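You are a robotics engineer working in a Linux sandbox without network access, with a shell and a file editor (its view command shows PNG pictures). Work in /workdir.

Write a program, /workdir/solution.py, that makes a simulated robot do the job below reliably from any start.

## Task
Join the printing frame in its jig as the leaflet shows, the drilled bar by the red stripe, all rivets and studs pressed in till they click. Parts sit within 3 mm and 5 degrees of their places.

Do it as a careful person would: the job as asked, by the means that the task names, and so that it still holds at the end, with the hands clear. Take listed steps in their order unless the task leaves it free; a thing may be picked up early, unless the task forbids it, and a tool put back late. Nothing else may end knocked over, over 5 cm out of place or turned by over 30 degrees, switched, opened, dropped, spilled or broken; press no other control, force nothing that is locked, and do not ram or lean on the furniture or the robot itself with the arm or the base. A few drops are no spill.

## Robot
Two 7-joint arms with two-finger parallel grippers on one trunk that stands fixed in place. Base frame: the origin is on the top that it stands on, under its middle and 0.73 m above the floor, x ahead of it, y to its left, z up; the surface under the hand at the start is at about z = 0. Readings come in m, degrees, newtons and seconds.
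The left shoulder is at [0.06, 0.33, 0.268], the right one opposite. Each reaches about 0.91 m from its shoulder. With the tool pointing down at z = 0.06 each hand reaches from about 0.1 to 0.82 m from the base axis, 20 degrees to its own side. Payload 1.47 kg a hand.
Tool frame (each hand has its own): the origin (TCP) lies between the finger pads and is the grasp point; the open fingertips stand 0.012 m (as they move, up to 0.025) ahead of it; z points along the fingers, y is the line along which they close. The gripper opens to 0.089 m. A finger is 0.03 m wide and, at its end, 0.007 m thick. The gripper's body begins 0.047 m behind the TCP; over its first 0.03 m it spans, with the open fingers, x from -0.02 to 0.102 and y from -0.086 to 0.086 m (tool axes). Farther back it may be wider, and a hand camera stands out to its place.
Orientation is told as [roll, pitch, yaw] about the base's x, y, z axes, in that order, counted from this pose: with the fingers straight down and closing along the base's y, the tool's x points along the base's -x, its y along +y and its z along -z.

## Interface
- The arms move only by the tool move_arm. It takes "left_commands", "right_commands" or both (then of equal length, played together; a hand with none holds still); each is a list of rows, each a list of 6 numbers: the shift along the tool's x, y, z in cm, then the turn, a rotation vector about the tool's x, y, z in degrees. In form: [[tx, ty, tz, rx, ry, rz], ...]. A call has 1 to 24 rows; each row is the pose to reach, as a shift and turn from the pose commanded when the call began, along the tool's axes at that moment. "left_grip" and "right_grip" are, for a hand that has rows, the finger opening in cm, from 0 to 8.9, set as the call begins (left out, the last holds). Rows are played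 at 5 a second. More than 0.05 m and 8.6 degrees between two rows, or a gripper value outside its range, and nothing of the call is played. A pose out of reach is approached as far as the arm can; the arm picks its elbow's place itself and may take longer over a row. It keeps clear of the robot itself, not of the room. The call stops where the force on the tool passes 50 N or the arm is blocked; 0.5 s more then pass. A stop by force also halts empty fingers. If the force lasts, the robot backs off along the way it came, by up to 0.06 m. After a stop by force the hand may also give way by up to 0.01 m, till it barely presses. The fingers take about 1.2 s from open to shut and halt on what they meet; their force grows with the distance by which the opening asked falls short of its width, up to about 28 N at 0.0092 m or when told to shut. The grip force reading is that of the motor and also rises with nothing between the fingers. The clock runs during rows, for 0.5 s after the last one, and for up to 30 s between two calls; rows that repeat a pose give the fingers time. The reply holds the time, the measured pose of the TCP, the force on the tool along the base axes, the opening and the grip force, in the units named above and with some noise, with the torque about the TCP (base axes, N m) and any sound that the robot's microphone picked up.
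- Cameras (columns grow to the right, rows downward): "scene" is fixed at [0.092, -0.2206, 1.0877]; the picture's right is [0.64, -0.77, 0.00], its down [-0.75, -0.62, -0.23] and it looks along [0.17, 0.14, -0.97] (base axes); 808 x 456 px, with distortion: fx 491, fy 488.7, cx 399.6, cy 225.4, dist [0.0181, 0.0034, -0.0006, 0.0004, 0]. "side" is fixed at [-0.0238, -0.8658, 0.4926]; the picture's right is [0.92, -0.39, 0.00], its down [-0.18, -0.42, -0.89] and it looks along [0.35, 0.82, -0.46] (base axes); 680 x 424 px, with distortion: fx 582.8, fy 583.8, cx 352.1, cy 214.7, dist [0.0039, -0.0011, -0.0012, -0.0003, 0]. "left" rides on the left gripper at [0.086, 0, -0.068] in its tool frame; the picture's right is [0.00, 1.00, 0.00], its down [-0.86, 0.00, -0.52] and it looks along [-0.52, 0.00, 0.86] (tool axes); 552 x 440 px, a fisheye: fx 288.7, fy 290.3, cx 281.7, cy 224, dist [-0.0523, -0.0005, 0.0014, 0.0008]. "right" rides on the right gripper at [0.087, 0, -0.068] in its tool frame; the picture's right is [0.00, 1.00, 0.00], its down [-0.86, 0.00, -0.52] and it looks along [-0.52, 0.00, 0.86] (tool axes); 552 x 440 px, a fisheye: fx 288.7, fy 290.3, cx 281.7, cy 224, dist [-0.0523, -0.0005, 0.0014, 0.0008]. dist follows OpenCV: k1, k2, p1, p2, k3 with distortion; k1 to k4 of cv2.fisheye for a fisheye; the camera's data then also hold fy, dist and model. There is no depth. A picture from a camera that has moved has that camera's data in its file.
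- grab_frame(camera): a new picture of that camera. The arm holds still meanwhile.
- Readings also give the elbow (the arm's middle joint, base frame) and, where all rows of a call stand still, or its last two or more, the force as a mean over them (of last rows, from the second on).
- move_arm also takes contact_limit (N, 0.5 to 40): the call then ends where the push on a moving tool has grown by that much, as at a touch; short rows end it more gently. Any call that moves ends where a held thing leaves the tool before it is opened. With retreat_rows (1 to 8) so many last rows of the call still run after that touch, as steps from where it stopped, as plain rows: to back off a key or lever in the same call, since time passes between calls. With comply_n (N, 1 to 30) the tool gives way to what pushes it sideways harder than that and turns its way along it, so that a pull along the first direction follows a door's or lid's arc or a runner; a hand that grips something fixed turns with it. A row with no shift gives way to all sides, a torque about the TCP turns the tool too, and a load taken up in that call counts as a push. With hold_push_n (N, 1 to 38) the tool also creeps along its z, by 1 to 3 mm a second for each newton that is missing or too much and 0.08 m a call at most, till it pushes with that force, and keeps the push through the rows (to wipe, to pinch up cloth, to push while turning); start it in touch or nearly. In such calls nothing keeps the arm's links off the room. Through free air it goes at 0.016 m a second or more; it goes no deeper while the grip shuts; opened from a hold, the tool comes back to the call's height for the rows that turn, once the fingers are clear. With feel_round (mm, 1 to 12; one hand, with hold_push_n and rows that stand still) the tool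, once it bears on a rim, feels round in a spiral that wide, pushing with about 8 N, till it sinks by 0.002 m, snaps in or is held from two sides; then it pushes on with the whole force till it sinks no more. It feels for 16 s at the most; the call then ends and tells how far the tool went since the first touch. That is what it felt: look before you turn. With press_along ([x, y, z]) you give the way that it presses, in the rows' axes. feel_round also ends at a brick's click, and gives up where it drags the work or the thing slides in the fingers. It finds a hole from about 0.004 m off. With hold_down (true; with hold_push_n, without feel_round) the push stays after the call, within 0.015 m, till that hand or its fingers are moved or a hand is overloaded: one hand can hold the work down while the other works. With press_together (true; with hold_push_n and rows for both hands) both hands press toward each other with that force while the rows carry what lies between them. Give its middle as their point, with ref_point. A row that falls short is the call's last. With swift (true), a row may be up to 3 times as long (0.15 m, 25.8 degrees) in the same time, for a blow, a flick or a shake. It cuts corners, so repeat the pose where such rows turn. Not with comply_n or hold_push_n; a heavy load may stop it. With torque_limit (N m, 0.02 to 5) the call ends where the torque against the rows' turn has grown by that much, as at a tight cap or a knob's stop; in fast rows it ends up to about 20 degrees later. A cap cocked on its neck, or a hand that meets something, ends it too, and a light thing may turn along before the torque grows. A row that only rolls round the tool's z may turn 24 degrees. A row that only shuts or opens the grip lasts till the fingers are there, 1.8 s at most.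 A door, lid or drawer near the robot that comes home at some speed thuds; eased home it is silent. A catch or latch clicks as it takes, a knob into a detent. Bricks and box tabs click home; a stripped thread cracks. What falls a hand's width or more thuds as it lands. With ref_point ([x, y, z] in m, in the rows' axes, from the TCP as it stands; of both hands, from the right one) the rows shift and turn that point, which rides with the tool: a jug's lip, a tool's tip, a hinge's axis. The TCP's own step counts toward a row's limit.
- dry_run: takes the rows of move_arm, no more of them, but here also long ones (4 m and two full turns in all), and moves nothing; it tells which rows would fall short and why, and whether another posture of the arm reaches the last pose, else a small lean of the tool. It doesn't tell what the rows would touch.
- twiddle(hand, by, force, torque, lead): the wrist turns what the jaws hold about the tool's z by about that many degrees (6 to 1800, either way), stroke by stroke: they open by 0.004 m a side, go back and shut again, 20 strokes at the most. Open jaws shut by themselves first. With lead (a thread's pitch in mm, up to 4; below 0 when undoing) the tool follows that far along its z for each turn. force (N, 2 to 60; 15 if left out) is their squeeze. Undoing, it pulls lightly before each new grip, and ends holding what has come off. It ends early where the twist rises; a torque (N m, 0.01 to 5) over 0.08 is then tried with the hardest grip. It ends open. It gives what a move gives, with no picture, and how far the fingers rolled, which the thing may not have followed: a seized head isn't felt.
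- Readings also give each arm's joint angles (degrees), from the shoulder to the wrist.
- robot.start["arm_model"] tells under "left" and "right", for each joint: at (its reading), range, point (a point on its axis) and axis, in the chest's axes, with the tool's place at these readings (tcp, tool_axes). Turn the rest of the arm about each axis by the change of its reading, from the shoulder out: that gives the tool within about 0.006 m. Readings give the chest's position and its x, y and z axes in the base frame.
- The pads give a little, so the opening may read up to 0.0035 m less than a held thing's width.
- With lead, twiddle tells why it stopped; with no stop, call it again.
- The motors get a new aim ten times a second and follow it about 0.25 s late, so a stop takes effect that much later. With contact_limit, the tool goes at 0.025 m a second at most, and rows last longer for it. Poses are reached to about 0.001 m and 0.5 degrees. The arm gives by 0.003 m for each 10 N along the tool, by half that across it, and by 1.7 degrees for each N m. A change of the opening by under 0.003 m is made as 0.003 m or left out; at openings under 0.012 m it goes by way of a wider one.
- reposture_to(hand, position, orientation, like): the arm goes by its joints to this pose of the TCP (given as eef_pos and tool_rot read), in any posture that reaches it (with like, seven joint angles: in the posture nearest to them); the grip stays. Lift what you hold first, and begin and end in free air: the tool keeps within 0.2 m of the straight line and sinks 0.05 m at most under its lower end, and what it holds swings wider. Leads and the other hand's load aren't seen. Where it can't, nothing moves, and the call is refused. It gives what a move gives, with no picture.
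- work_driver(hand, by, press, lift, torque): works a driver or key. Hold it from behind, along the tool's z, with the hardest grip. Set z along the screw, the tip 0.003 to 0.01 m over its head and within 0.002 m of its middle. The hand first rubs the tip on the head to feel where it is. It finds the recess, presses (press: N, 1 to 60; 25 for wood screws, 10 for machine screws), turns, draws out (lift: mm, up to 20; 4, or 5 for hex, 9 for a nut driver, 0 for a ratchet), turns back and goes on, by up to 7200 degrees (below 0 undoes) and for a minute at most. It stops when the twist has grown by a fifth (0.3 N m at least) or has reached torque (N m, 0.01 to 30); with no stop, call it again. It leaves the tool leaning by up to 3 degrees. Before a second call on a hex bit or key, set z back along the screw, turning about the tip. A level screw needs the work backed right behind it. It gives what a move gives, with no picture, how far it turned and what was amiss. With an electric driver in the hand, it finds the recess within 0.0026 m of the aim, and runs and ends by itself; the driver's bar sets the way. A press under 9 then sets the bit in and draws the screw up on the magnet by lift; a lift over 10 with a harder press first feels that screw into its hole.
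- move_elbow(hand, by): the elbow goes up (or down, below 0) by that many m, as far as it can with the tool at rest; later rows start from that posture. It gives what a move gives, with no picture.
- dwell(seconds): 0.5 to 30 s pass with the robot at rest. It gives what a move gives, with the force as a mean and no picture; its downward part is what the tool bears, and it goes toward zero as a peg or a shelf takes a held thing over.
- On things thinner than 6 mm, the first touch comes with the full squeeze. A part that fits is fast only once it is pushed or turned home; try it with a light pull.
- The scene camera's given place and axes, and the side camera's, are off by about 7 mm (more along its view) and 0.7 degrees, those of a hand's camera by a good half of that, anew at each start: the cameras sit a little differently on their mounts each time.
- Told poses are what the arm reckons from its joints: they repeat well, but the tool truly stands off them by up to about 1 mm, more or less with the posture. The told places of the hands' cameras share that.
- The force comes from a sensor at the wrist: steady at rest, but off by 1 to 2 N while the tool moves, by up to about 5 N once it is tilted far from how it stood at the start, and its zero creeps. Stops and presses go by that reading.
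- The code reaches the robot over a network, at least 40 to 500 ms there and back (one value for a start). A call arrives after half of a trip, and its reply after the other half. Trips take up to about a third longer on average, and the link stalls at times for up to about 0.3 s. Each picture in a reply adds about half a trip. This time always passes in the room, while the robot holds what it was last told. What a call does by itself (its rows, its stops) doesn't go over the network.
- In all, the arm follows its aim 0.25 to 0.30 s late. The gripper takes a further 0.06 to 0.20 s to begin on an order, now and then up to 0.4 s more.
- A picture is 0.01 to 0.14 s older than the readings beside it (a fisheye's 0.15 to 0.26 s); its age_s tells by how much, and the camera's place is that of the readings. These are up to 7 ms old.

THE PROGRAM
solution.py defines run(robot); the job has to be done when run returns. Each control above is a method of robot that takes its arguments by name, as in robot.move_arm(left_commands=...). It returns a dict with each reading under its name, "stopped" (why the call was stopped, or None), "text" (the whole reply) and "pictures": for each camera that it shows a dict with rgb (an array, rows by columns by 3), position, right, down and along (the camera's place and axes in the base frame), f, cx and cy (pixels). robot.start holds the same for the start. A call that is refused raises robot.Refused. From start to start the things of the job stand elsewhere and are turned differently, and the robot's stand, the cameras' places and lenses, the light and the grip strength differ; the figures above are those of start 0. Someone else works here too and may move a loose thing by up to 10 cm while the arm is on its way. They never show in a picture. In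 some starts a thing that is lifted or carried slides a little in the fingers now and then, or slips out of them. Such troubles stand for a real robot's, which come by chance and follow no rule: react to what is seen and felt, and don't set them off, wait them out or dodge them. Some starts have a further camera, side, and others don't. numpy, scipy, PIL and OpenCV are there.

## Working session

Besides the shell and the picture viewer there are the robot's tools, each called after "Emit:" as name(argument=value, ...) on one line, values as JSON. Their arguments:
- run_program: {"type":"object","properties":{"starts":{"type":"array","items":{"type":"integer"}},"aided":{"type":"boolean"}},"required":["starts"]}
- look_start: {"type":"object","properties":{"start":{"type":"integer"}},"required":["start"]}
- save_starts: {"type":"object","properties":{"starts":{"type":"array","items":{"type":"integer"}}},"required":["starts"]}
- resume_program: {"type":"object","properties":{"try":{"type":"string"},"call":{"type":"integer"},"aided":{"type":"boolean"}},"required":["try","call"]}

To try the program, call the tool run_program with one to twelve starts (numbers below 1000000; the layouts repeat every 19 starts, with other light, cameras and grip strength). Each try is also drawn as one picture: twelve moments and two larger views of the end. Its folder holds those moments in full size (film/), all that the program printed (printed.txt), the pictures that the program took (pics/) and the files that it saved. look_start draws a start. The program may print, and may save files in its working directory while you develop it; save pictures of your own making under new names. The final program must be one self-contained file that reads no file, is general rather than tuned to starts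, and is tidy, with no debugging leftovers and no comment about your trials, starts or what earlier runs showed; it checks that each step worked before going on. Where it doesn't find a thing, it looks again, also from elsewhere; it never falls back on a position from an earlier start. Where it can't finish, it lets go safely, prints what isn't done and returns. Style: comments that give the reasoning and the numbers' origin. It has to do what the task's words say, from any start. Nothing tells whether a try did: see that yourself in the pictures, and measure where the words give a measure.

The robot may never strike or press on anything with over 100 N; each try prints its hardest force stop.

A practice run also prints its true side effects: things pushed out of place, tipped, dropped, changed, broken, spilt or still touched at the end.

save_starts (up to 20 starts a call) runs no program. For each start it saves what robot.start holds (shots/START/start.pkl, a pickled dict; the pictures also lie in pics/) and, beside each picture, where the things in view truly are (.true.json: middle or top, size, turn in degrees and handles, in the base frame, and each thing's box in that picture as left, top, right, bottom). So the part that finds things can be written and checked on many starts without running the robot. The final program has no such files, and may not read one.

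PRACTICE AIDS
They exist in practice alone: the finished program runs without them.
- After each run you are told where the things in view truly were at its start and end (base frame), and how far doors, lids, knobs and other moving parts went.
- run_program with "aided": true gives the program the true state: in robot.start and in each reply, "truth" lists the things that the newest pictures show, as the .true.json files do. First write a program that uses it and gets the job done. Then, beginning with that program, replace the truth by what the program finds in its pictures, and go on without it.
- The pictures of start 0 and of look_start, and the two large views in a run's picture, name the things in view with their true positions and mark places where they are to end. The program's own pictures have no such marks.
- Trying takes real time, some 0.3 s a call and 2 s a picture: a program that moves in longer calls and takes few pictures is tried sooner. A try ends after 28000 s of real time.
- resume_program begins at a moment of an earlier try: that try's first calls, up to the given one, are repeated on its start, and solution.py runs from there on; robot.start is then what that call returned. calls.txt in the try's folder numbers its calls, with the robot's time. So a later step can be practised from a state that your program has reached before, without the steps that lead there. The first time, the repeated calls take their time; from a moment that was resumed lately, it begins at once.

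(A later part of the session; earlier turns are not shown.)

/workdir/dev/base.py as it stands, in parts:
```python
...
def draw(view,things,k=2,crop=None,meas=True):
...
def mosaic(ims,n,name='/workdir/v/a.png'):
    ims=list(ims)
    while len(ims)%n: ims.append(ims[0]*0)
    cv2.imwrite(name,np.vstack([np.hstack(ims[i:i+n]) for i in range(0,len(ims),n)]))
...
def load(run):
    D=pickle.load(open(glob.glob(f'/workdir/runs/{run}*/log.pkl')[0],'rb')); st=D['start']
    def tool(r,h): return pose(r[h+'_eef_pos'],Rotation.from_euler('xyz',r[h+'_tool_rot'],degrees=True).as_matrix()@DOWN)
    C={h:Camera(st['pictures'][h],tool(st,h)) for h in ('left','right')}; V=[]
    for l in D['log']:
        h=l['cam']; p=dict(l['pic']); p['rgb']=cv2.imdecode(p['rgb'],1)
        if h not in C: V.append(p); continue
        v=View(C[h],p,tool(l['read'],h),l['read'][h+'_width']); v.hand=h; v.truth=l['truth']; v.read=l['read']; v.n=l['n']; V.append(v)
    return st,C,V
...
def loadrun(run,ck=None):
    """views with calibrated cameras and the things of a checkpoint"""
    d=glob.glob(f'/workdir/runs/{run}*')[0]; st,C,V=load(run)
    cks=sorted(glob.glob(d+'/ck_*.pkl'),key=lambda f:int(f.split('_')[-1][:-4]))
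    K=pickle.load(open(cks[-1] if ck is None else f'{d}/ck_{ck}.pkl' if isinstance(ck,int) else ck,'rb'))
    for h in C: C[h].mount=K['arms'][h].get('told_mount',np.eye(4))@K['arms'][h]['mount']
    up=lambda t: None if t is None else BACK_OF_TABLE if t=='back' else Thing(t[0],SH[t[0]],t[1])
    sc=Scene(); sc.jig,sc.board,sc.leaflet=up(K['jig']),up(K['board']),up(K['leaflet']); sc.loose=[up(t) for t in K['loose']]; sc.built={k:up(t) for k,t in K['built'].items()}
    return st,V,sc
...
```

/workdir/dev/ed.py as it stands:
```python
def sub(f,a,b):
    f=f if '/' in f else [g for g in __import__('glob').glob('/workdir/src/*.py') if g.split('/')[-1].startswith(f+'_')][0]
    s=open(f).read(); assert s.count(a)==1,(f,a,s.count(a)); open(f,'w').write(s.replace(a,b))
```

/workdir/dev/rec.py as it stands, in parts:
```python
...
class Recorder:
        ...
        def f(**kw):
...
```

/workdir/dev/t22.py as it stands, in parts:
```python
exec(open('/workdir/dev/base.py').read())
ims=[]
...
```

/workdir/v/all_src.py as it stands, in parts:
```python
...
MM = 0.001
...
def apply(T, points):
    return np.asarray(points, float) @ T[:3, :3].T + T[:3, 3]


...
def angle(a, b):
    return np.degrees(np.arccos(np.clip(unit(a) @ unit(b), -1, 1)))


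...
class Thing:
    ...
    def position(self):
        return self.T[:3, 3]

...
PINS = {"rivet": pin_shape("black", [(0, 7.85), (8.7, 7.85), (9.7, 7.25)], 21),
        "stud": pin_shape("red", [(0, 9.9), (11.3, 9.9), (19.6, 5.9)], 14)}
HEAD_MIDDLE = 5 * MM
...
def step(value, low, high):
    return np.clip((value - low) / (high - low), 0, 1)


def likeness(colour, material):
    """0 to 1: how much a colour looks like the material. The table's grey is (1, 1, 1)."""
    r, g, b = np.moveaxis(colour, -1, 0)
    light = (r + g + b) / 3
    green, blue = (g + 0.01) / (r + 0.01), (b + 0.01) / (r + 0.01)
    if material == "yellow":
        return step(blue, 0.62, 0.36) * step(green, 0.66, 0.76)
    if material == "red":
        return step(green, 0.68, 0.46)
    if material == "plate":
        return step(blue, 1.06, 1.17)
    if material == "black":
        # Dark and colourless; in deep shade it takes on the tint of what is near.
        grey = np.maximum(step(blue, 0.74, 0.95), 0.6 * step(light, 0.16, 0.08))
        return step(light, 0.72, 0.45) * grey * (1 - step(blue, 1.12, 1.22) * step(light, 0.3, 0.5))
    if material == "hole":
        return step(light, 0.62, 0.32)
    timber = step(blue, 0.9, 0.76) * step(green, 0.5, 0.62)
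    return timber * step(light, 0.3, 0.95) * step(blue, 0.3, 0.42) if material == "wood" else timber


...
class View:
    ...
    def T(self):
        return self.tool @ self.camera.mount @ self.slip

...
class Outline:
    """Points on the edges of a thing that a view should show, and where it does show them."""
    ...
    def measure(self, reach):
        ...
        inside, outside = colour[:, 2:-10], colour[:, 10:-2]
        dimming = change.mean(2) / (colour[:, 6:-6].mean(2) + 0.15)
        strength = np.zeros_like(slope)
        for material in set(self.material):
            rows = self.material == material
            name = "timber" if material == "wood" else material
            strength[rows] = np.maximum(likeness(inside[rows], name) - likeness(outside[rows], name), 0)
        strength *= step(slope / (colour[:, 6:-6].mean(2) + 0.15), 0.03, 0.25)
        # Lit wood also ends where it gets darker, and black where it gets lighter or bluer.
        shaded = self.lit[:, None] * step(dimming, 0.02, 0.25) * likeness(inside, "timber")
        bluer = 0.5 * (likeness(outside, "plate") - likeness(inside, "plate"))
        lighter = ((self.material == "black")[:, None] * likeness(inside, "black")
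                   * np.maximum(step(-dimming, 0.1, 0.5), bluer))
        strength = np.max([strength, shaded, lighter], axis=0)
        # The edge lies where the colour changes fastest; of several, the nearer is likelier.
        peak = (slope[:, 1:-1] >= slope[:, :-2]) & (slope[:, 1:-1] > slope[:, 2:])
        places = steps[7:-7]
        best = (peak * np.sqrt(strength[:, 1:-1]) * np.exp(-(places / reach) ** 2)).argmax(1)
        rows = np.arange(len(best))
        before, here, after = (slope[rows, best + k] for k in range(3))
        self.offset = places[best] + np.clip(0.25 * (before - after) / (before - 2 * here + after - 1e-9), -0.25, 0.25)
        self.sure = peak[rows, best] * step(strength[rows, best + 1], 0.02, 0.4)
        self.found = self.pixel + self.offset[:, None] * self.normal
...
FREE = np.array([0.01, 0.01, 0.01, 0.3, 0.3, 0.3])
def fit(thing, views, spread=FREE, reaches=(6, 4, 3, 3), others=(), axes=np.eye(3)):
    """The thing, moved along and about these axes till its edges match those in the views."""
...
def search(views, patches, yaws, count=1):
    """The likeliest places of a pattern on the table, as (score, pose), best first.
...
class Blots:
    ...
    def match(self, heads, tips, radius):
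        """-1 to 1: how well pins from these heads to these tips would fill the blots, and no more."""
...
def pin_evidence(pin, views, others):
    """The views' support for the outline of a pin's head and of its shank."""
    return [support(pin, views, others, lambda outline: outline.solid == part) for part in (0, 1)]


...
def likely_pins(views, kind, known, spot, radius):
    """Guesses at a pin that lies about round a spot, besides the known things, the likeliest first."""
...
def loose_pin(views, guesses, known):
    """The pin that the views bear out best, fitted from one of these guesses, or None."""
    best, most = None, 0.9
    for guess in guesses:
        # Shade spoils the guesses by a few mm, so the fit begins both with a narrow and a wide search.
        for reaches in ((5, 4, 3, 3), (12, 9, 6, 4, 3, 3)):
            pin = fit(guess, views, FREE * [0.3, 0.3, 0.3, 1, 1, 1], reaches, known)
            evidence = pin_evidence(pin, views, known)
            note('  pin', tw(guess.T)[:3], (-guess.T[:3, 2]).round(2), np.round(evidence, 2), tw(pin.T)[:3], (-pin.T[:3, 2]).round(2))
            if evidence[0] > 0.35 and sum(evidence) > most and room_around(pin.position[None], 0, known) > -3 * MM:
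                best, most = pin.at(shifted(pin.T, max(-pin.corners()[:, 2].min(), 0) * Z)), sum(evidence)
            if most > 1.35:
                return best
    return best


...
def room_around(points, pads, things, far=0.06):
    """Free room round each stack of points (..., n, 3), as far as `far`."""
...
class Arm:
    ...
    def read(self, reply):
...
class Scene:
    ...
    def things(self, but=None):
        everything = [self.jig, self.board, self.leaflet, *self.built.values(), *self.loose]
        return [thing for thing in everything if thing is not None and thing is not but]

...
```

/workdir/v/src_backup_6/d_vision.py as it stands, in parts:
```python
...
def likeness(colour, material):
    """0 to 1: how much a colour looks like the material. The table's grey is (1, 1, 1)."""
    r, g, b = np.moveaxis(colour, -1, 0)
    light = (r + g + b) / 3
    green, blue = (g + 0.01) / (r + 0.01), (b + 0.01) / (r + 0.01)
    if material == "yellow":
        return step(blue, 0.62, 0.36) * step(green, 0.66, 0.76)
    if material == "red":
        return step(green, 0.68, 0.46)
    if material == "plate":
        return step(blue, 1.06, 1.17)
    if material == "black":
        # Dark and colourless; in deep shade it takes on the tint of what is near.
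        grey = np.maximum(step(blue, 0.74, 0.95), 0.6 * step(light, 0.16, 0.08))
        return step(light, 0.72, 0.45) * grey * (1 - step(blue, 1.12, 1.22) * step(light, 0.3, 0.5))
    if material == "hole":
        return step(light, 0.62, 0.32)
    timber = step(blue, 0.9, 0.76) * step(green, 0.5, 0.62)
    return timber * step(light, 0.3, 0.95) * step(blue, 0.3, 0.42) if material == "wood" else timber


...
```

```bash
cd /workdir; for r in 59 64 61; do grep -B7 "TROUBLE" runs/018_start$r/trace.txt | cut -c1-210; done; cat > dev/t_reg.py <<'EOF'
# regression on recorded close inspections of rivets that don't stand
exec(open('dev/base.py').read())
def note(*a): pass
import re
def cases(runs):
    for d in sorted(sum([glob.glob('runs/%s_start*'%r) for r in runs],[])):
        run=os.path.basename(d); L=open(d+'/trace.txt').read().split('\n'); ck=None; out=[]
        for l in L:
            m=re.match(r'  # (\d+) ===== (\w+) (\w+)',l)
            if m: ck=int(m[1]); kind=m[3]
            m=re.match(r'  # (\d+) pin \[(.*?)\] -> \[(.*?)\] \[(.*?)\]',l)
            if m and kind=='rivet':
                p=np.array(eval(m[3]))*MM; s=np.array([float(x) for x in m[4].split()])
                if s[2]>-0.9: out.append((int(m[1]),ck,p,s))
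        if out: yield run,out
data=[]
if not os.path.exists('v/reg.pkl'):
  for run,out in cases(['014','015','016','018']):
    st,C,V=load(run+'/'); 
    seen=[]
    for n,ck,p,s in out:
        if any(np.linalg.norm(p-q)<0.01 for q in seen): continue
        seen.append(p); data.append((run,n,ck,p,s))
  data+=[('018_start54',n,292,np.array([318.2,-281,16.7])*MM,np.array([.79,-.59,-.2])) for n in (292,322,352)]
  pickle.dump(data,open('v/reg.pkl','wb'))
data=pickle.load(open('v/reg.pkl','rb')); print(len(data))
part=int(sys.argv[2]); res=[]; last=None
for run,n,ck,p,s in data[part::2]:
    if last!=run:
        cks=sorted(int(f.split('_')[-1][:-4]) for f in glob.glob(f'runs/{run}/ck_*.pkl')); st,V,sc=loadrun(run+'/',[c for c in cks if c>n][0] if cks[-1]>n else cks[-1]); last=run
    vs=[v for v in V if v.n<=n][-3:]; known=[t for t in sc.things() if t.kind not in PINS or np.linalg.norm(t.position-p)>0.02]
    good,bad=(0,0,None),(0,0)
    for guess in likely_pins(vs,'rivet',known,p,0.045):
        for reaches in ((5,4,3,3),(12,9,6,4,3,3)):
            pin=fit(guess,vs,FREE*[.3,.3,.3,1,1,1],reaches,known); e=pin_evidence(pin,vs,known)
            if np.linalg.norm(pin.position-p)<3*MM and angle(-pin.T[:3,2],s)<15:
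                if sum(e)>sum(good[:2]): good=(*e,pin)
            elif sum(e)>sum(bad) and room_around(pin.position[None],0,known)>-3*MM: bad=tuple(e)
    g=good[2]
    print(run,n,np.round(p/MM).astype(int),'good %.2f %.2f'%good[:2],'bad %.2f %.2f'%bad,g and np.round((g.position-p)/MM,1),g and 'slope %.2f'%-g.T[2,2],flush=True)
EOF
python - <<'EOF'
exec(open('/workdir/dev/ed.py').read())
sub('/workdir/dev/base.py',"D=pickle.load(open(glob.glob(f'/workdir/runs/{run}*/log.pkl')[0],'rb'))","D=pickle.load(open(glob.glob(f'/workdir/runs/{run}log.pkl' if run.endswith('/') else f'/workdir/runs/{run}*/log.pkl')[0],'rb'))")
sub('/workdir/dev/base.py',"d=glob.glob(f'/workdir/runs/{run}*')[0]; st,C,V=load(run)","d=f'/workdir/runs/{run}' if run.endswith('/') else glob.glob(f'/workdir/runs/{run}*')[0]; st,C,V=load(run)")
EOF
sed -i "s/for run,out in cases(\['014','015','016','018'\])/for run,out in cases(['015','016','018'])/" dev/t_reg.py
(OMP_NUM_THREADS=1 python dev/t_reg.py old 0 > v/reg_old0.txt 2>&1 &) ; sleep 100; OMP_NUM_THREADS=1 timeout 450 python dev/t_reg.py old 1 > v/reg_old1.txt 2>&1; cat v/reg_old0.txt v/reg_old1.txt | sort
```

```text
  [234 move r t=415/481 p=[256.4, 43.0, 66.8] r=[0.1, -20.9, 52.2] F=[-0.9, -0.3, 0.5] w=25.6/0 q=[46, 2, 12, 154, -36, 4, -140] {'right_grip': 2.57} ] err=[0.2, 0.2, 0.1, -0.1, 0.2, -0.1]
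  [235 move r t=416/482 p=[255.9, 42.5, 87.1] r=[0.2, -20.9, 52.2] F=[-0.3, -0.1, 0.5] w=25.6/0 q=[46, -2, 14, 155, -19, 7, -153] {'contact_limit': 8} ] err=[-0.3, -0.3, 0.4, 0.0, 0.2, -0.1]
  [236 move r t=417/483 p=[255.5, 43.3, 116.6] r=[0.2, -20.9, 52.2] F=[-0.8, 0.3, 0.6] w=25.6/0 q=[50, -8, 12, 155, -9, 13, -161]  ] err=[-0.7, 0.5, -0.1, 0.0, 0.2, -0.1]
  [237 dwel r t=418/484 p=[255.7, 43.2, 116.3] r=[0.1, -20.9, 52.2] F=[-0.7, 0.2, 0.6] w=25.6/0 q=[50, -8, 12, 155, -9, 13, -161] {'seconds': 0.5} ]
  [238 picture 49 right]
  # 238 jig [0.7, 0.1, 0.6, -0.1, 0.1, 0.1] support 0.55
  # 238 built second rivet [0.2, 0.3, 1.9, -0.2, 0.1, -0.0] support 0.19
  # 238 TROUBLE the second rivet doesn't seem to stand in its hole
  [188 move r t=342/371 p=[437.8, 15.4, 64.2] r=[-0.3, -0.4, -140.0] F=[-0.1, 0.4, -0.5] w=25.2/0 q=[32, 22, 10, 118, -5, 41, 6] {'right_grip': 2.57} ] err=[-0.2, -0.1, 0.3, 0.1, 0.1, 0.2]
  [189 move r t=344/372 p=[437.9, 15.5, 84.1] r=[-0.4, -0.4, -140.0] F=[-0.2, 0.3, -0.6] w=25.2/0 q=[32, 20, 11, 117, -5, 44, 6] {'contact_limit': 8} ] err=[-0.1, -0.0, 0.2, 0.2, 0.1, 0.2]
  [190 move r t=345/373 p=[438.2, 15.4, 114.2] r=[-0.3, -0.3, -140.0] F=[0.0, 0.2, -0.7] w=25.2/0 q=[32, 16, 11, 116, -4, 48, 5]  ] err=[0.2, -0.1, 0.3, 0.2, 0.0, 0.2]
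  [191 dwel r t=346/374 p=[438.2, 15.6, 114.0] r=[-0.3, -0.4, -140.0] F=[0.0, 0.1, -0.8] w=25.2/0 q=[32, 17, 11, 116, -4, 48, 5] {'seconds': 0.5} ]
  [192 picture 42 right]
  # 192 jig [0.3, -0.1, 0.3, -0.2, 0.3, -0.1] support 0.70
  # 192 built first rivet [-0.3, 0.2, 2.1, -0.1, -0.1, -0.0] support 0.20
  # 192 TROUBLE the first rivet doesn't seem to stand in its hole
  [223 repo r t=397/447 p=[279.4, 44.3, 158.7] r=[-0.4, 76.0, -40.8] F=[0.1, -0.2, -0.6] w=15.5/28 q=[4, 24, 27, 125, 59, 82, -144] dq=1  ]
  [224 repo r t=398/448 p=[280.0, 44.5, 108.2] r=[-0.4, 75.9, -40.8] F=[0.0, -0.2, -0.4] w=15.5/28 q=[5, 32, 26, 123, 57, 77, -149] dq=1  ]
  [225 move r t=400/450 p=[279.4, 44.5, 83.1] r=[-0.5, 75.9, -40.9] F=[-0.1, -0.2, -0.5] w=15.5/28 q=[6, 36, 25, 122, 56, 75, -151] {'contact_limit': 8} ] err=[0.0, 0.3, 0.2, -0.2, 0.0, -0.1]
  [226 dwel r t=401/451 p=[279.4, 44.4, 83.1] r=[-0.5, 75.9, -40.9] F=[-0.1, -0.2, -0.4] w=15.5/28 q=[6, 36, 25, 122, 56, 75, -151] {'seconds': 0.5} ]
  [227 picture 48 right]
  # 227 in hand [ 0.1 -0.1 -0.2] [-0.0, -0.1, -0.0] support 0.43
  # 227 jig [0.0, 0.0, 0.0, 0.0, 0.0, 0.0] support 0.00
  # 227 TROUBLE the jig isn't where it was
--
  [238 repo r t=421/479 p=[296.4, -21.0, 129.5] r=[-27.5, -30.3, -154.7] F=[0.1, -0.1, -0.3] w=15.5/28 q=[10, 11, 26, 126, 30, 71, 2] dq=2  ]
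  [239 repo r t=425/484 p=[279.6, 44.1, 108.0] r=[-0.5, 76.3, -40.9] F=[-0.1, -0.1, -0.4] w=15.5/28 q=[0, 33, 31, 124, 55, 75, -148] dq=1  ]
  [240 move r t=427/486 p=[279.5, 44.5, 82.8] r=[-0.8, 76.3, -41.1] F=[0.0, -0.2, -0.5] w=15.5/28 q=[1, 38, 30, 122, 54, 73, -149] {'contact_limit': 8} ] err=[-0.2, 0.4, 0.1, -0.0, 0.2, 0.0]
  [241 dwel r t=428/487 p=[279.5, 44.4, 83.0] r=[-0.7, 76.2, -41.1] F=[0.0, -0.2, -0.5] w=15.5/27 q=[1, 38, 30, 122, 54, 73, -149] {'seconds': 0.5} ]
  [242 picture 52 right]
  # 242 in hand [ 0.2 -0.  -0.2] [-0.0, -0.1, -0.0] support 0.44
  # 242 jig [0.0, 0.0, 0.0, 0.0, 0.0, 0.0] support 0.00
  # 242 TROUBLE the jig isn't where it was
015_start38 211 [ 291 -224    8] good 0.78 0.78 bad 0.55 0.15 [ 0.  -0.1 -0.4] slope -0.21
015_start38 238 [ 550 -300    8] good 0.85 0.84 bad 0.39 0.31 [ 0.  -0.  -0.2] slope -0.21
015_start38 267 [ 299 -200    8] good 0.88 0.78 bad 0.61 0.22 [-0.1 -0.  -0.2] slope -0.21
015_start38 355 [ 367 -434    8] good 0.81 0.79 bad 0.50 0.35 [-0.   0.  -0.5] slope 0.03
015_start38 382 [ 549 -452    8] good 0.83 0.81 bad 0.50 0.22 [-0. -0.  0.] slope -0.21
015_start39 210 [ 355 -248    8] good 0.79 0.80 bad 0.29 0.64 [ 0.   0.  -0.3] slope -0.21
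015_start39 251 [ 292 -245    8] good 0.74 0.79 bad 0.10 0.51 [-0.   0.  -0.3] slope -0.21
015_start39 293 [ 359 -482   17] good 0.69 0.62 bad 0.23 0.39 [0.  0.1 0. ] slope -0.20
015_start39 320 [ 251 -293    8] good 0.82 0.81 bad 0.28 0.49 [ 0.   0.  -0.3] slope -0.21
015_start40 268 [ 305 -258    8] good 0.85 0.78 bad 0.53 0.31 [-0.   0.  -0.6] slope -0.20
015_start40 314 [ 366 -239    8] good 0.75 0.77 bad 0.29 0.35 [-0.1 -0.  -0.7] slope -0.22
015_start40 354 [ 337 -226    8] good 0.71 0.64 bad 0.53 0.36 [-0.   0.  -0.4] slope -0.21
015_start40 381 [ 229 -298   10] good 0.82 0.79 bad 0.59 0.24 [ 0.1 -0.  -0.1] slope 1.00
015_start40 429 [ 351 -469   16] good 0.73 0.69 bad 0.34 0.67 [-0.  0. -0.] slope -0.21
015_start40 454 [ 223 -392   12] good 0.00 0.00 bad 0.85 0.83 None None
015_start41 251 [ 309 -432    8] good 0.83 0.83 bad 0.57 0.27 [-0.  -0.  -0.2] slope -0.21
015_start41 292 [ 240 -417    8] good 0.87 0.83 bad 0.64 0.36 [ 0. -0. -0.] slope -0.20
015_start43 210 [ 266 -414    8] good 0.87 0.85 bad 0.47 0.33 [-0.  -0.  -0.1] slope -0.21
015_start43 252 [ 299 -173   11] good 0.81 0.69 bad 0.60 0.15 [-0.  0.  0.] slope 0.39
015_start43 279 [ 312 -451    8] good 0.84 0.85 bad 0.48 0.22 [-0. -0.  0.] slope -0.21
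015_start43 320 [ 307 -329   17] good 0.62 0.48 bad 0.28 0.47 [ 0.   0.  -0.1] slope -0.25
015_start43 345 [ 371 -448    8] good 0.83 0.85 bad 0.51 0.27 [ 0.  -0.1 -0.1] slope -0.20
015_start44 249 [ 324 -247    8] good 0.82 0.80 bad 0.54 0.08 [ 0.  -0.  -0.3] slope -0.20
015_start44 289 [ 341 -451    8] good 0.79 0.82 bad 0.55 0.26 [ 0.  -0.  -0.1] slope -0.21
015_start44 314 [ 310 -510    8] good 0.84 0.79 bad 0.51 0.29 [-0.1 -0.1 -0.3] slope -0.21
015_start45 285 [ 390 -241    8] good 0.83 0.79 bad 0.59 0.24 [-0.   0.  -0.1] slope -0.21
015_start46 209 [ 376 -456   10] good 0.82 0.76 bad 0.59 0.15 [ 0.  0. -0.] slope 1.00
015_start46 238 [ 553 -453    8] good 0.82 0.85 bad 0.59 0.26 [-0.  -0.  -0.1] slope 0.03
015_start46 265 [ 335 -450    8] good 0.80 0.84 bad 0.63 0.24 [ 0. -0. -0.] slope -0.20
015_start46 292 [ 340 -510    8] good 0.85 0.86 bad 0.53 0.34 [-0.   0.  -0.2] slope -0.21
015_start46 379 [ 352 -272    8] good 0.68 0.81 bad 0.30 0.31 [-0.   0.  -0.3] slope -0.20
015_start46 406 [ 550 -390    8] good 0.84 0.82 bad 0.46 0.71 [-0. -0. -0.] slope -0.21
015_start47 211 [ 397 -369    8] good 0.84 0.83 bad 0.47 0.23 [-0.   0.  -0.4] slope -0.20
015_start47 253 [ 301 -335   10] good 0.77 0.55 bad 0.40 0.18 [ 0.   0.  -0.5] slope 0.35
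015_start47 282 [ 371 -419    8] good 0.87 0.86 bad 0.41 0.28 [-0.   0.  -0.3] slope -0.21
015_start47 325 [ 284 -168   10] good 0.83 0.81 bad 0.58 0.18 [-0.  0. -0.] slope 1.00
015_start47 354 [ 289 -423    8] good 0.85 0.86 bad 0.50 0.28 [ 0.   0.  -0.4] slope -0.21
015_start50 201 [ 264 -224    8] good 0.72 0.72 bad 0.58 0.22 [ 0.  -0.1 -0.6] slope -0.20
015_start50 230 [ 550 -299    8] good 0.85 0.76 bad 0.51 0.19 [ 0.   0.  -0.8] slope -0.21
015_start50 271 [ 364 -230    8] good 0.66 0.72 bad 0.24 0.28 [ 0.1 -0.  -0.6] slope -0.20
015_start50 344 [ 262 -403    8] good 0.79 0.80 bad 0.58 0.25 [-0.  -0.  -0.2] slope -0.21
015_start50 369 [ 250 -480    8] good 0.81 0.81 bad 0.53 0.26 [-0.  -0.1 -0.8] slope -0.20
015_start50 413 [ 356 -386   16] good 0.72 0.47 bad 0.48 0.21 [-0.  -0.1  0. ] slope -0.24
015_start50 438 [ 337 -481    8] good 0.82 0.81 bad 0.65 0.20 [-0.   0.  -0.4] slope -0.21
015_start52 218 [ 348 -475    8] good 0.84 0.86 bad 0.24 0.69 [ 0.   0.  -0.1] slope -0.21
015_start52 261 [ 374 -242    8] good 0.64 0.56 bad 0.32 0.39 [-0.  -0.  -0.5] slope -0.21
015_start52 288 [ 460 -510    8] good 0.80 0.84 bad 0.36 0.66 [ 0.   0.  -0.4] slope -0.20
015_start52 329 [ 328 -418   10] good 0.80 0.72 bad 0.31 0.61 [ 0. -0. -0.] slope 0.26
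015_start52 356 [ 368 -509    8] good 0.86 0.86 bad 0.50 0.24 [-0.   0.1 -0.1] slope -0.20
015_start53 299 [ 353 -432   16] good 0.70 0.71 bad 0.26 0.45 [ 0.  -0.1  0. ] slope -0.34
015_start53 324 [ 461 -511    8] good 0.82 0.82 bad 0.50 0.26 [0. 0. 0.] slope -0.20
015_start53 366 [ 474 -513    8] good 0.88 0.85 bad 0.64 0.34 [ 0.  -0.   0.1] slope 0.03
015_start53 393 [ 490 -510    8] good 0.78 0.84 bad 0.30 0.68 [-0.   0.  -0.2] slope -0.22
015_start53 437 [ 303 -301   15] good 0.53 0.67 bad 0.27 0.33 [-0.1 -0.  -0.2] slope -0.63
015_start53 483 [ 384 -296   17] good 0.55 0.56 bad 0.45 0.19 [-0.   0.1 -0.1] slope -0.21
015_start53 512 [ 551 -270    8] good 0.81 0.82 bad 0.31 0.56 [0. 0. 0.] slope -0.21
015_start53 557 [ 216 -258    8] good 0.86 0.84 bad 0.69 0.41 [ 0.  0. -0.] slope -0.21
016_start39 210 [ 355 -248    8] good 0.79 0.79 bad 0.23 0.62 [-0.   0.  -0.2] slope -0.20
016_start39 251 [ 292 -245    8] good 0.73 0.81 bad 0.33 0.74 [-0.1 -0.  -0.3] slope -0.20
016_start39 293 [ 359 -482   17] good 0.68 0.60 bad 0.22 0.37 [ 0.  -0.1 -0. ] slope -0.19
016_start39 320 [ 550 -329    8] good 0.86 0.85 bad 0.27 0.67 [-0.   0.  -0.1] slope -0.21
016_start40 210 [ 305 -258    8] good 0.84 0.74 bad 0.56 0.26 [-0.   0.  -0.5] slope -0.21
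016_start40 255 [ 366 -239    8] good 0.78 0.76 bad 0.35 0.58 [ 0.1  0.  -0.5] slope -0.21
016_start40 320 [ 400 -269    8] good 0.85 0.82 bad 0.56 0.21 [ 0.   0.  -0.7] slope -0.20
016_start40 364 [ 350 -471   16] good 0.71 0.76 bad 0.30 0.58 [ 0. -0.  0.] slope -0.22
016_start40 391 [ 638 -450    8] good 0.85 0.87 bad 0.32 0.69 [-0.  -0.  -0.6] slope -0.20
016_start45 285 [ 390 -240    8] good 0.83 0.79 bad 0.56 0.21 [ 0. -0. -0.] slope -0.21
018_start54 210 [ 339 -202    8] good 0.74 0.80 bad 0.21 0.34 [-0. -0.  0.] slope -0.21
018_start54 250 [ 288 -434    8] good 0.83 0.83 bad 0.21 0.74 [ 0.  -0.  -0.1] slope -0.21
018_start54 292 [ 318 -281   17] good 0.53 0.21 bad 0.41 0.19 [0.4 0.2 0.3] slope -0.08
018_start54 322 [ 318 -281   17] good 0.54 0.14 bad 0.37 0.12 [ 0.  -0.   0.1] slope -0.21
018_start54 352 [ 318 -281   17] good 0.00 0.00 bad 0.41 0.15 None None
018_start55 210 [ 274 -213    8] good 0.82 0.78 bad 0.22 0.61 [ 0.   0.  -0.5] slope -0.21
018_start55 251 [ 259 -410   10] good 0.83 0.60 bad 0.51 0.42 [-0.1  0.  -0.4] slope 0.27
018_start55 278 [ 550 -450    8] good 0.87 0.84 bad 0.48 0.12 [ 0.   0.  -0.2] slope -0.21
018_start55 333 [ 358 -440   17] good 0.67 0.51 bad 0.36 0.18 [-0.   0.1  0. ] slope -0.21
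018_start56 174 [ 284 -208    8] good 0.82 0.73 bad 0.45 0.30 [ 0.  -0.  -0.4] slope -0.20
018_start56 216 [ 257 -194    8] good 0.80 0.75 bad 0.45 0.27 [-0.   0.  -0.4] slope -0.21
018_start56 258 [ 238 -381   16] good 0.58 0.56 bad 0.40 0.23 [ 0.1 -0.2  0.1] slope -0.21
018_start56 286 [ 490 -329    8] good 0.82 0.78 bad 0.33 0.63 [ 0.   0.  -0.6] slope -0.21
018_start56 327 [ 274 -385   16] good 0.75 0.51 bad 0.29 0.45 [0.1 0.  0.1] slope -0.23
018_start56 352 [ 341 -480    8] good 0.81 0.81 bad 0.60 0.23 [-0.   0.  -0.7] slope -0.20
018_start56 394 [ 269 -478    8] good 0.80 0.78 bad 0.33 0.38 [ 0.  -0.  -0.1] slope -0.21
018_start57 211 [ 291 -225    8] good 0.76 0.78 bad 0.44 0.25 [ 0.  -0.  -0.6] slope -0.22
018_start57 238 [ 549 -299    8] good 0.84 0.83 bad 0.58 0.28 [-0.  -0.  -0.9] slope -0.21
018_start57 282 [ 299 -201    8] good 0.88 0.80 bad 0.52 0.29 [-0.   0.  -0.5] slope -0.21
018_start57 327 [ 367 -434    8] good 0.81 0.81 bad 0.50 0.27 [-0.  -0.  -0.8] slope 0.02
018_start57 352 [ 545 -449    8] good 0.87 0.82 bad 0.60 0.23 [-0.   0.  -0.9] slope -0.20
018_start58 210 [ 356 -247    8] good 0.82 0.82 bad 0.37 0.64 [ 0. -0.  0.] slope -0.20
018_start58 250 [ 293 -245    8] good 0.78 0.80 bad 0.39 0.25 [ 0.   0.  -0.1] slope -0.20
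018_start58 291 [ 360 -482   17] good 0.70 0.61 bad 0.42 0.25 [-0. -0. -0.] slope -0.18
018_start58 318 [ 550 -329    8] good 0.84 0.80 bad 0.58 0.26 [-0.  -0.   0.1] slope -0.21
018_start58 353 [ 640 -390    8] good 0.78 0.76 bad 0.49 0.30 [ 0.  -0.   0.1] slope -0.21
018_start59 209 [ 306 -257    8] good 0.81 0.63 bad 0.53 0.24 [-0.  -0.  -0.3] slope -0.20
018_start59 265 [ 367 -238    8] good 0.79 0.68 bad 0.48 0.19 [-0.   0.  -0.1] slope -0.21
018_start59 308 [ 352 -469   16] good 0.66 0.59 bad 0.51 0.26 [-0. -0.  0.] slope -0.21
018_start59 343 [ 636 -453    8] good 0.81 0.79 bad 0.32 0.36 [-0.  0. -0.] slope -0.21
018_start60 252 [ 239 -418    8] good 0.83 0.80 bad 0.62 0.32 [ 0.   0.1 -0.4] slope -0.21
018_start60 296 [ 308 -432    8] good 0.84 0.82 bad 0.57 0.22 [-0.   0.  -0.5] slope -0.21
018_start61 210 [ 306 -274    8] good 0.84 0.81 bad 0.39 0.66 [ 0.1  0.1 -0.5] slope -0.21
018_start61 271 [ 581 -359    8] good 0.82 0.79 bad 0.38 0.64 [-0.   0.  -0.5] slope -0.22
018_start61 316 [ 380 -539    8] good 0.86 0.85 bad 0.51 0.27 [ 0.   0.  -0.3] slope -0.20
018_start61 362 [ 370 -452   16] good 0.77 0.46 bad 0.46 0.34 [ 0.  0. -0.] slope -0.20
018_start62 210 [ 266 -414    8] good 0.84 0.79 bad 0.19 0.61 [ 0.   0.  -0.2] slope -0.21
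018_start62 252 [ 299 -173   11] good 0.81 0.65 bad 0.49 0.46 [ 0.  -0.  -0.4] slope 0.41
018_start62 281 [ 431 -419    8] good 0.87 0.83 bad 0.59 0.25 [-0.   0.  -0.2] slope -0.21
018_start62 321 [ 308 -328   16] good 0.59 0.41 bad 0.29 0.25 [-0.  0.  0.] slope -0.26
018_start62 346 [ 369 -448    8] good 0.85 0.83 bad 0.48 0.25 [ 0.  0. -0.] slope -0.21
018_start63 248 [ 323 -247    8] good 0.80 0.81 bad 0.45 0.19 [ 0.  -0.  -0.5] slope -0.21
018_start63 290 [ 340 -451    8] good 0.80 0.81 bad 0.31 0.67 [ 0.   0.  -0.6] slope -0.21
018_start63 317 [ 610 -450    8] good 0.86 0.86 bad 0.53 0.19 [-0.   0.  -0.3] slope -0.20
018_start64 296 [ 390 -240    8] good 0.78 0.68 bad 0.47 0.22 [-0.   0.1 -0.6] slope -0.20
018_start65 209 [ 351 -273    8] good 0.69 0.75 bad 0.09 0.53 [-0.   0.  -0.4] slope -0.20
018_start65 237 [ 580 -390    8] good 0.85 0.83 bad 0.64 0.22 [ 0.  -0.  -0.6] slope -0.21
018_start65 283 [ 375 -456   10] good 0.83 0.78 bad 0.50 0.22 [ 0.  -0.  -0.1] slope 1.00
018_start65 313 [ 572 -463    8] good 0.84 0.86 bad 0.23 0.59 [-0.  -0.  -0.7] slope -0.19
018_start65 360 [ 334 -451    8] good 0.84 0.85 bad 0.58 0.18 [ 0.  -0.  -0.4] slope -0.21
018_start65 385 [ 580 -451    8] good 0.87 0.87 bad 0.51 0.31 [-0.  -0.1 -0.6] slope -0.21
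118
118
```

```bash
cd /workdir; cat > dev/t61.py <<'EOF'
exec(open('dev/base.py').read())
ims=[]
for run,n in (('018_start61',227),('017_start45',452),('018_start59',238),('018_start64',192)):
    st,V,sc=loadrun(run+'/',None) if '017' in run else loadrun(run+'/',n)
    v=[v for v in V if v.n==n][0]; print(len(Outline(v,sc.jig,sc.things(but=sc.jig)).local))
    im=draw(v,[sc.jig]+[t for t in sc.built.values() if t.kind in PINS],k=1); ims.append(im)
mosaic(ims,2)
EOF
python dev/t61.py; grep "take rivet" runs/018_start61/trace.txt
```

```text
14
130
123
374
  # 172 take rivet [0.0, 0.0, 26.3] [ 0. -0.  1.] opening 26.7 tool [-0. -0. -1.]
  # 210 take rivet [-9.4, 0.0, 21.0] [-0.97 -0.    0.24] opening 26.7 tool [ 0.03  0.02 -1.  ]
  # 271 take rivet [-7.6, -0.0, 23.4] [-0.91 -0.    0.41] opening 26.7 tool [ 0.1   0.17 -0.98]
  # 316 take rivet [-7.6, 0.0, 24.1] [-0.91  0.    0.41] opening 26.7 tool [-0.19  0.09 -0.98]
  # 362 take rivet [-12.1, 0.0, 23.4] [-0.91  0.    0.41] opening 21.7 tool [-0.2   0.09 -0.98]
```

View /workdir/v/a.png

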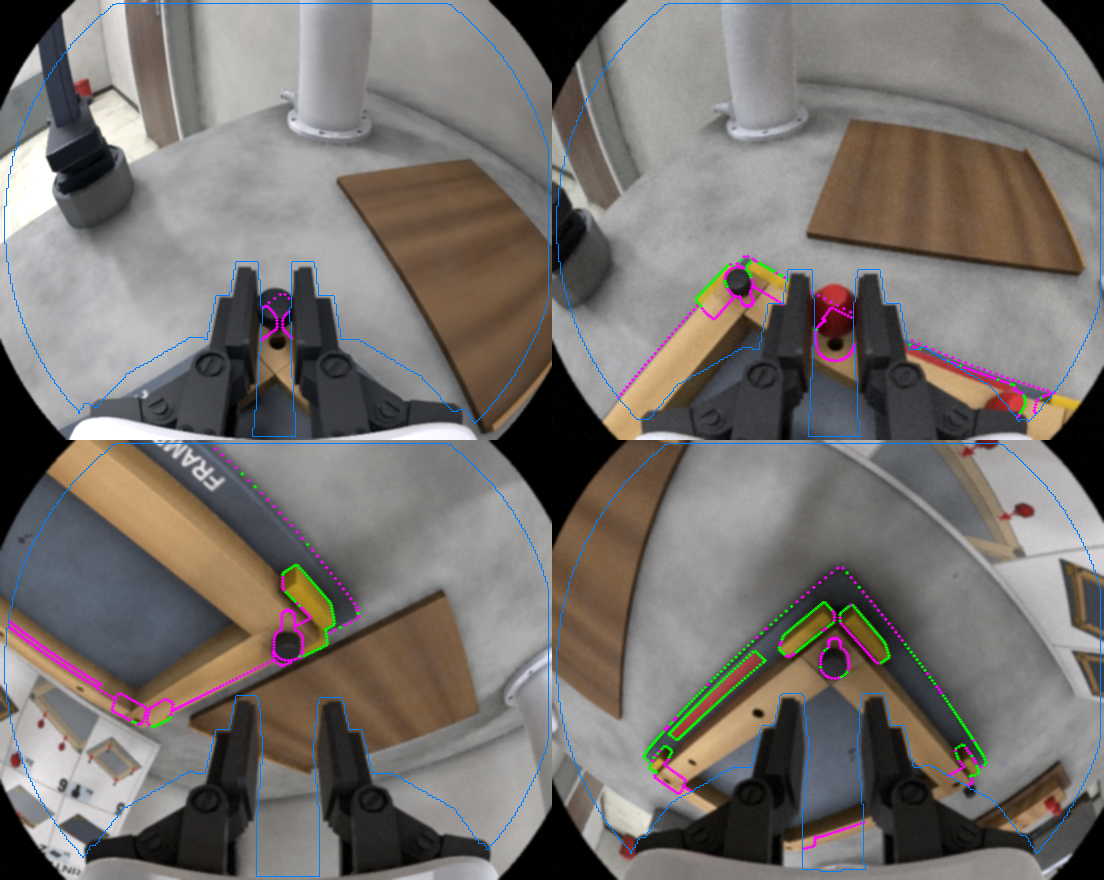

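```bash
cd /workdir; python - <<'EOF'
import glob,re,numpy as np
J=[];B=[];H=[];W=[]
for d in sorted(glob.glob('runs/01[568]_start*')):
    L=[l for l in open(d+'/trace.txt') if l.startswith('  #')]
    for a,b in zip(L,L[1:]):
        if ' in hand ' in a and ' jig ' in b: J.append((float(b.split()[-1]),d[5:],b.strip()))
        if ' jig ' in a and re.search(r'built \w+ (rivet|stud)',b): B.append((float(b.split()[-1]),d[5:],b.strip()))
    for l in L:
        if ' in hand ' in l: H.append((float(l.split()[-1]),d[5:],l.strip()))
        if ' below ' in l: W.append((float(l.split()[-1]),d[5:],l.strip()))
for X in (J,B,H,W):
    print(len(X),np.percentile([x[0] for x in X],[1,5,25,50]))
    for x in sorted(X)[:7]: print('  ',*x[1:])
T=[l.strip() for d in sorted(glob.glob('runs/01[568]_start*')) for l in open(d+'/trace.txt') if ' tip ' in l]
print(len(T),[t for t in T if '(0, 0)' not in t])
EOF
```

```text
369 [0.4836 0.58   0.71   0.79  ]
   018_start61 # 227 jig [0.0, 0.0, 0.0, 0.0, 0.0, 0.0] support 0.00
   018_start61 # 242 jig [0.0, 0.0, 0.0, 0.0, 0.0, 0.0] support 0.00
   018_start63 # 224 jig [-0.2, 0.9, 0.4, 0.0, -0.2, 0.0] support 0.44
   018_start65 # 440 jig [0.1, -0.4, -0.1, -0.1, -0.0, -0.1] support 0.47
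   018_start64 # 313 jig [-0.4, -1.0, -0.1, 0.1, -0.1, -0.1] support 0.49
   015_start44 # 224 jig [-1.1, 1.0, 0.5, 0.1, -0.1, 0.1] support 0.50
   018_start59 # 231 jig [-0.6, 1.2, 0.3, -0.1, -0.1, 0.6] support 0.51
151 [0.26  0.375 0.47  0.52 ]
   018_start59 # 238 built second rivet [0.2, 0.3, 1.9, -0.2, 0.1, -0.0] support 0.19
   018_start64 # 192 built first rivet [-0.3, 0.2, 2.1, -0.1, -0.1, -0.0] support 0.20
   018_start64 # 239 built second rivet [0.0, 0.1, 0.4, -0.0, 0.0, -0.0] support 0.32
   018_start58 # 271 built third rivet [-0.0, -0.1, -1.3, -0.1, -0.1, -0.0] support 0.34
   015_start40 # 297 built second rivet [0.5, 0.5, 2.3, -0.2, 0.2, 0.0] support 0.35
   018_start64 # 278 built third rivet [0.1, 0.4, 1.7, -0.2, 0.1, 0.0] support 0.35
   018_start60 # 193 built first rivet [0.3, 0.4, 2.1, -0.2, 0.2, -0.0] support 0.36
369 [0.2368 0.29   0.46   0.7   ]
   015_start39 # 266 in hand [ 3.   0.1 -0. ] [0.0, -0.2, 0.0] support 0.22
   015_start40 # 243 in hand [ 2. -0.  1.] [-0.0, -0.3, 0.0] support 0.22
   015_start47 # 186 in hand [ 0.  -0.  -0.1] [-0.0, -0.1, -0.0] support 0.23
   018_start55 # 185 in hand [-0.   0.  -0.1] [0.0, -0.0, 0.0] support 0.23
   018_start54 # 186 in hand [-0.1  0.  -0.1] [0.0, -0.0, -0.0] support 0.24
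   018_start58 # 264 in hand [1.1 0.1 0.6] [-0.0, 0.6, -0.0] support 0.25
   015_start46 # 185 in hand [ 0.1  0.  -0.2] [0.0, -0.1, -0.0] support 0.26
351 [0.42 0.49 0.69 0.77]
   015_start45 # 214 below [-0.1 -0.4 -0. ] [-0.0, -0.0, 0.0] support 0.35
   015_start52 # 266 below [-0.4  0.3  0. ] [0.0, 0.0, 0.1] support 0.40
   016_start45 # 176 below [-0.5 -0.3  0. ] [0.0, -0.0, -0.0] support 0.40
   016_start45 # 214 below [0.1 0.3 0. ] [-0.0, 0.0, -0.0] support 0.42
   018_start64 # 176 below [ 0.1 -0.5  0. ] [0.0, 0.0, -0.0] support 0.42
   018_start60 # 177 below [ 0.3 -0.3  0. ] [0.0, 0.0, -0.0] support 0.43
   018_start63 # 177 below [ 0.1 -0.3  0. ] [-0.0, 0.0, -0.0] support 0.43
155 ['# 300 tip (-2, 0) sunk 4.6 of 12.2', '# 303 tip (2, 0) sunk 11.9 of 12.2', '# 230 tip (-2, 0) sunk 18.7 of 18.5', '# 414 tip (-2, 0) sunk 10.9 of 11.5']
```

```bash
cd /workdir; python - <<'EOF'
exec(open('dev/ed.py').read())
sub('d','''def likeness(colour, material):
    """0 to 1: how much a colour looks like the material. The table's grey is (1, 1, 1)."""
    r, g, b = np.moveaxis(colour, -1, 0)
    light = (r + g + b) / 3
    green, blue = (g + 0.01) / (r + 0.01), (b + 0.01) / (r + 0.01)
''','''def tones(colour):
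    """A colour's lightness, and its green and its blue against its red. The table's are all 1."""
    r, g, b = np.moveaxis(colour, -1, 0)
    return (r + g + b) / 3, (g + 0.01) / (r + 0.01), (b + 0.01) / (r + 0.01)


def likeness(colour, material):
    """0 to 1: how much a colour looks like the material."""
    light, green, blue = tones(colour)
''')
sub('d','''        # Lit wood also ends where it gets darker, and black where it gets lighter or bluer.
''','''        # Lit wood also ends where it gets darker, and black where it gets lighter, bluer or browner.
''')
sub('d','''        lighter = ((self.material == "black")[:, None] * likeness(inside, "black")
                   * np.maximum(step(-dimming, 0.1, 0.5), bluer))
        strength = np.max([strength, shaded, lighter], axis=0)
''','''        lighter = likeness(inside, "black") * np.maximum(step(-dimming, 0.1, 0.5), bluer)
        light, _, blue = tones(inside)
        browner = 0.6 * step(blue - tones(outside)[2], 0.1, 0.4) * step(light, 0.72, 0.45) * step(abs(blue - 0.9), 0.25, 0.13)
        black = (self.material == "black")[:, None]
        strength = np.max([strength, shaded, black * lighter, black * browner], axis=0)
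''')
sub('dd','''            if evidence[0] > 0.35 and sum(evidence) > most and room_around(pin.position[None], 0, known) > -3 * MM:
''','''            if evidence[0] > 0.35 and sum(evidence) > most and room_around(apply(pin.T, [HEAD_MIDDLE * Z]), 0, known) > 2 * MM:
''')
EOF
sed -i "s/room_around(pin.position\[None\],0,known)>-3\*MM/room_around(apply(pin.T,[HEAD_MIDDLE*Z]),0,known)>2*MM/" dev/t_reg.py
(OMP_NUM_THREADS=1 python dev/t_reg.py new 0 > v/reg_new0.txt 2>&1 &) ;  OMP_NUM_THREADS=1 timeout 560 python dev/t_reg.py new 1 > v/reg_new1.txt 2>&1; sleep 15
cat > dev/cmp.py <<'EOF'
import re,sys,numpy as np
def rd(t):
    D={}
    for k in '01':
        for l in open(f'v/reg_{t}{k}.txt'):
            m=re.match(r'(\S+ \d+) (\[.*?\]) good (\S+) (\S+) bad (\S+) (\S+) (.*)',l)
            if m: D[m[1]]=(m[2],np.array(m.groups()[2:6],float),m[7])
    return D
A,B=rd(sys.argv[1]),rd(sys.argv[2]); print(len(A),len(B))
for D in (A,B):
    E=np.array([v[1] for v in D.values()]); g,b=E[:,:2].sum(1),E[:,2:].sum(1); print('good',np.percentile(g,[2,5,10,50]),'bad',np.percentile(b,[50,90,98]),'margin',np.percentile(g-b,[2,5,10,50]))
for k in sorted(B):
    if min(A[k][1][:2].sum(),B[k][1][:2].sum())<1.3: print(k,A[k][0],A[k][1],A[k][2][-11:],'->',B[k][1],B[k][2])
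EOF
python dev/cmp.py old new
```

```text
118 118
good [0.7004 1.1085 1.221  1.61  ] bad [0.785  0.98   1.0898] margin [0.157 0.427 0.487 0.785]
good [1.007  1.1855 1.27   1.61  ] bad [0.79   0.98   1.0898] margin [0.4034 0.457  0.5    0.785 ]
015_start40 454 [ 223 -392   12] [0.   0.   0.85 0.83] None None -> [0.   0.   0.85 0.83] None None
015_start43 320 [ 307 -329   17] [0.62 0.48 0.28 0.47] slope -0.25 -> [0.64 0.49 0.26 0.46] [ 0.   0.  -0.1] slope -0.25
015_start50 413 [ 356 -386   16] [0.72 0.47 0.48 0.21] slope -0.24 -> [0.72 0.49 0.49 0.22] [-0.1 -0.   0. ] slope -0.23
015_start52 261 [ 374 -242    8] [0.64 0.56 0.32 0.39] slope -0.21 -> [0.64 0.56 0.3  0.39] [-0.  -0.  -0.5] slope -0.21
015_start53 437 [ 303 -301   15] [0.53 0.67 0.27 0.33] slope -0.63 -> [0.68 0.69 0.26 0.37] [-0.1 -0.1 -0. ] slope -0.63
015_start53 483 [ 384 -296   17] [0.55 0.56 0.45 0.19] slope -0.21 -> [0.68 0.65 0.56 0.23] [-0.  -0.   0.1] slope -0.22
016_start39 293 [ 359 -482   17] [0.68 0.6  0.22 0.37] slope -0.19 -> [0.7  0.59 0.21 0.37] [ 0.  -0.1 -0. ] slope -0.19
018_start54 292 [ 318 -281   17] [0.53 0.21 0.41 0.19] slope -0.08 -> [0.63 0.56 0.51 0.28] [-0.   0.4 -0.2] slope -0.19
018_start54 322 [ 318 -281   17] [0.54 0.14 0.37 0.12] slope -0.21 -> [0.56 0.43 0.43 0.13] [0.1 0.1 0.1] slope -0.20
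018_start54 352 [ 318 -281   17] [0.   0.   0.41 0.15] None None -> [0.   0.   0.47 0.15] None None
018_start55 333 [ 358 -440   17] [0.67 0.51 0.36 0.18] slope -0.21 -> [0.68 0.51 0.38 0.19] [-0.   0.1  0. ] slope -0.21
018_start56 258 [ 238 -381   16] [0.58 0.56 0.4  0.23] slope -0.21 -> [0.61 0.55 0.41 0.24] [ 0.1 -0.2  0.3] slope -0.21
018_start56 327 [ 274 -385   16] [0.75 0.51 0.29 0.45] slope -0.23 -> [0.75 0.52 0.31 0.45] [0.1 0.  0.1] slope -0.23
018_start58 291 [ 360 -482   17] [0.7  0.61 0.42 0.25] slope -0.18 -> [0.7  0.6  0.44 0.27] [-0. -0. -0.] slope -0.18
018_start59 308 [ 352 -469   16] [0.66 0.59 0.51 0.26] slope -0.21 -> [0.67 0.6  0.53 0.25] [ 0.  -0.   0.1] slope -0.21
018_start61 362 [ 370 -452   16] [0.77 0.46 0.46 0.34] slope -0.20 -> [0.77 0.5  0.46 0.37] [ 0.  0. -0.] slope -0.20
018_start62 321 [ 308 -328   16] [0.59 0.41 0.29 0.25] slope -0.26 -> [0.62 0.42 0.31 0.27] [-0.  0.  0.] slope -0.26
```

```bash
cd /workdir; cp src/d_vision.py v/d_vision_hue1.py; python - <<'EOF'
exec(open('dev/ed.py').read())
sub('d','''        grey = np.maximum(step(blue, 0.74, 0.95), 0.6 * step(light, 0.16, 0.08))
''','''        grey = np.maximum(step(blue, 0.74, 0.95), 0.7 * step(light, 0.26, 0.14) * step(blue, 0.45, 0.75))
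''')
EOF
(OMP_NUM_THREADS=1 python dev/t_reg.py n2 0 > v/reg_n20.txt 2>&1 &) ;  OMP_NUM_THREADS=1 timeout 560 python dev/t_reg.py n2 1 > v/reg_n21.txt 2>&1; sleep 15; python dev/cmp.py new n2
```

```text
118 118
good [1.007  1.1855 1.27   1.61  ] bad [0.79   0.98   1.0898] margin [0.4034 0.457  0.5    0.785 ]
good [1.15  1.224 1.324 1.615] bad [0.8   0.98  1.083] margin [0.4434 0.4885 0.557  0.79  ]
015_start40 454 [ 223 -392   12] [0.   0.   0.85 0.83] None None -> [0.   0.   0.85 0.83] None None
015_start43 320 [ 307 -329   17] [0.64 0.49 0.26 0.46] slope -0.25 -> [0.67 0.48 0.42 0.19] [ 0.  0. -0.] slope -0.25
015_start50 413 [ 356 -386   16] [0.72 0.49 0.49 0.22] slope -0.23 -> [0.72 0.51 0.48 0.2 ] [-0.  -0.   0.1] slope -0.23
015_start52 261 [ 374 -242    8] [0.64 0.56 0.3  0.39] slope -0.21 -> [0.64 0.59 0.54 0.05] [-0.  -0.  -0.5] slope -0.21
016_start39 293 [ 359 -482   17] [0.7  0.59 0.21 0.37] slope -0.19 -> [0.67 0.72 0.24 0.36] [ 0.  0. -0.] slope -0.19
018_start54 292 [ 318 -281   17] [0.63 0.56 0.51 0.28] slope -0.19 -> [0.66 0.58 0.49 0.35] [-0.   0.4 -0.2] slope -0.19
018_start54 322 [ 318 -281   17] [0.56 0.43 0.43 0.13] slope -0.20 -> [0.68 0.51 0.54 0.01] [0.  0.1 0.1] slope -0.20
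018_start54 352 [ 318 -281   17] [0.   0.   0.47 0.15] None None -> [0.66 0.57 0.45 0.11] [ 0.1 -0.1 -0.1] slope -0.21
018_start55 333 [ 358 -440   17] [0.68 0.51 0.38 0.19] slope -0.21 -> [0.71 0.48 0.38 0.19] [0. 0. 0.] slope -0.21
018_start56 258 [ 238 -381   16] [0.61 0.55 0.41 0.24] slope -0.21 -> [0.58 0.57 0.35 0.22] [-0.  -0.1  0. ] slope -0.20
018_start56 327 [ 274 -385   16] [0.75 0.52 0.31 0.45] slope -0.23 -> [0.74 0.59 0.26 0.45] [0.1 0.  0. ] slope -0.24
018_start58 291 [ 360 -482   17] [0.7  0.6  0.44 0.27] slope -0.18 -> [0.68 0.65 0.42 0.3 ] [-0.  -0.  -0.1] slope -0.18
018_start59 308 [ 352 -469   16] [0.67 0.6  0.53 0.25] slope -0.21 -> [0.67 0.64 0.38 0.34] [0.  0.  0.1] slope -0.21
018_start61 362 [ 370 -452   16] [0.77 0.5  0.46 0.37] slope -0.20 -> [0.75 0.53 0.45 0.38] [-0.   0.1 -0. ] slope -0.20
018_start62 321 [ 308 -328   16] [0.62 0.42 0.31 0.27] slope -0.26 -> [0.68 0.43 0.47 0.16] [-0.  0.  0.] slope -0.27
```

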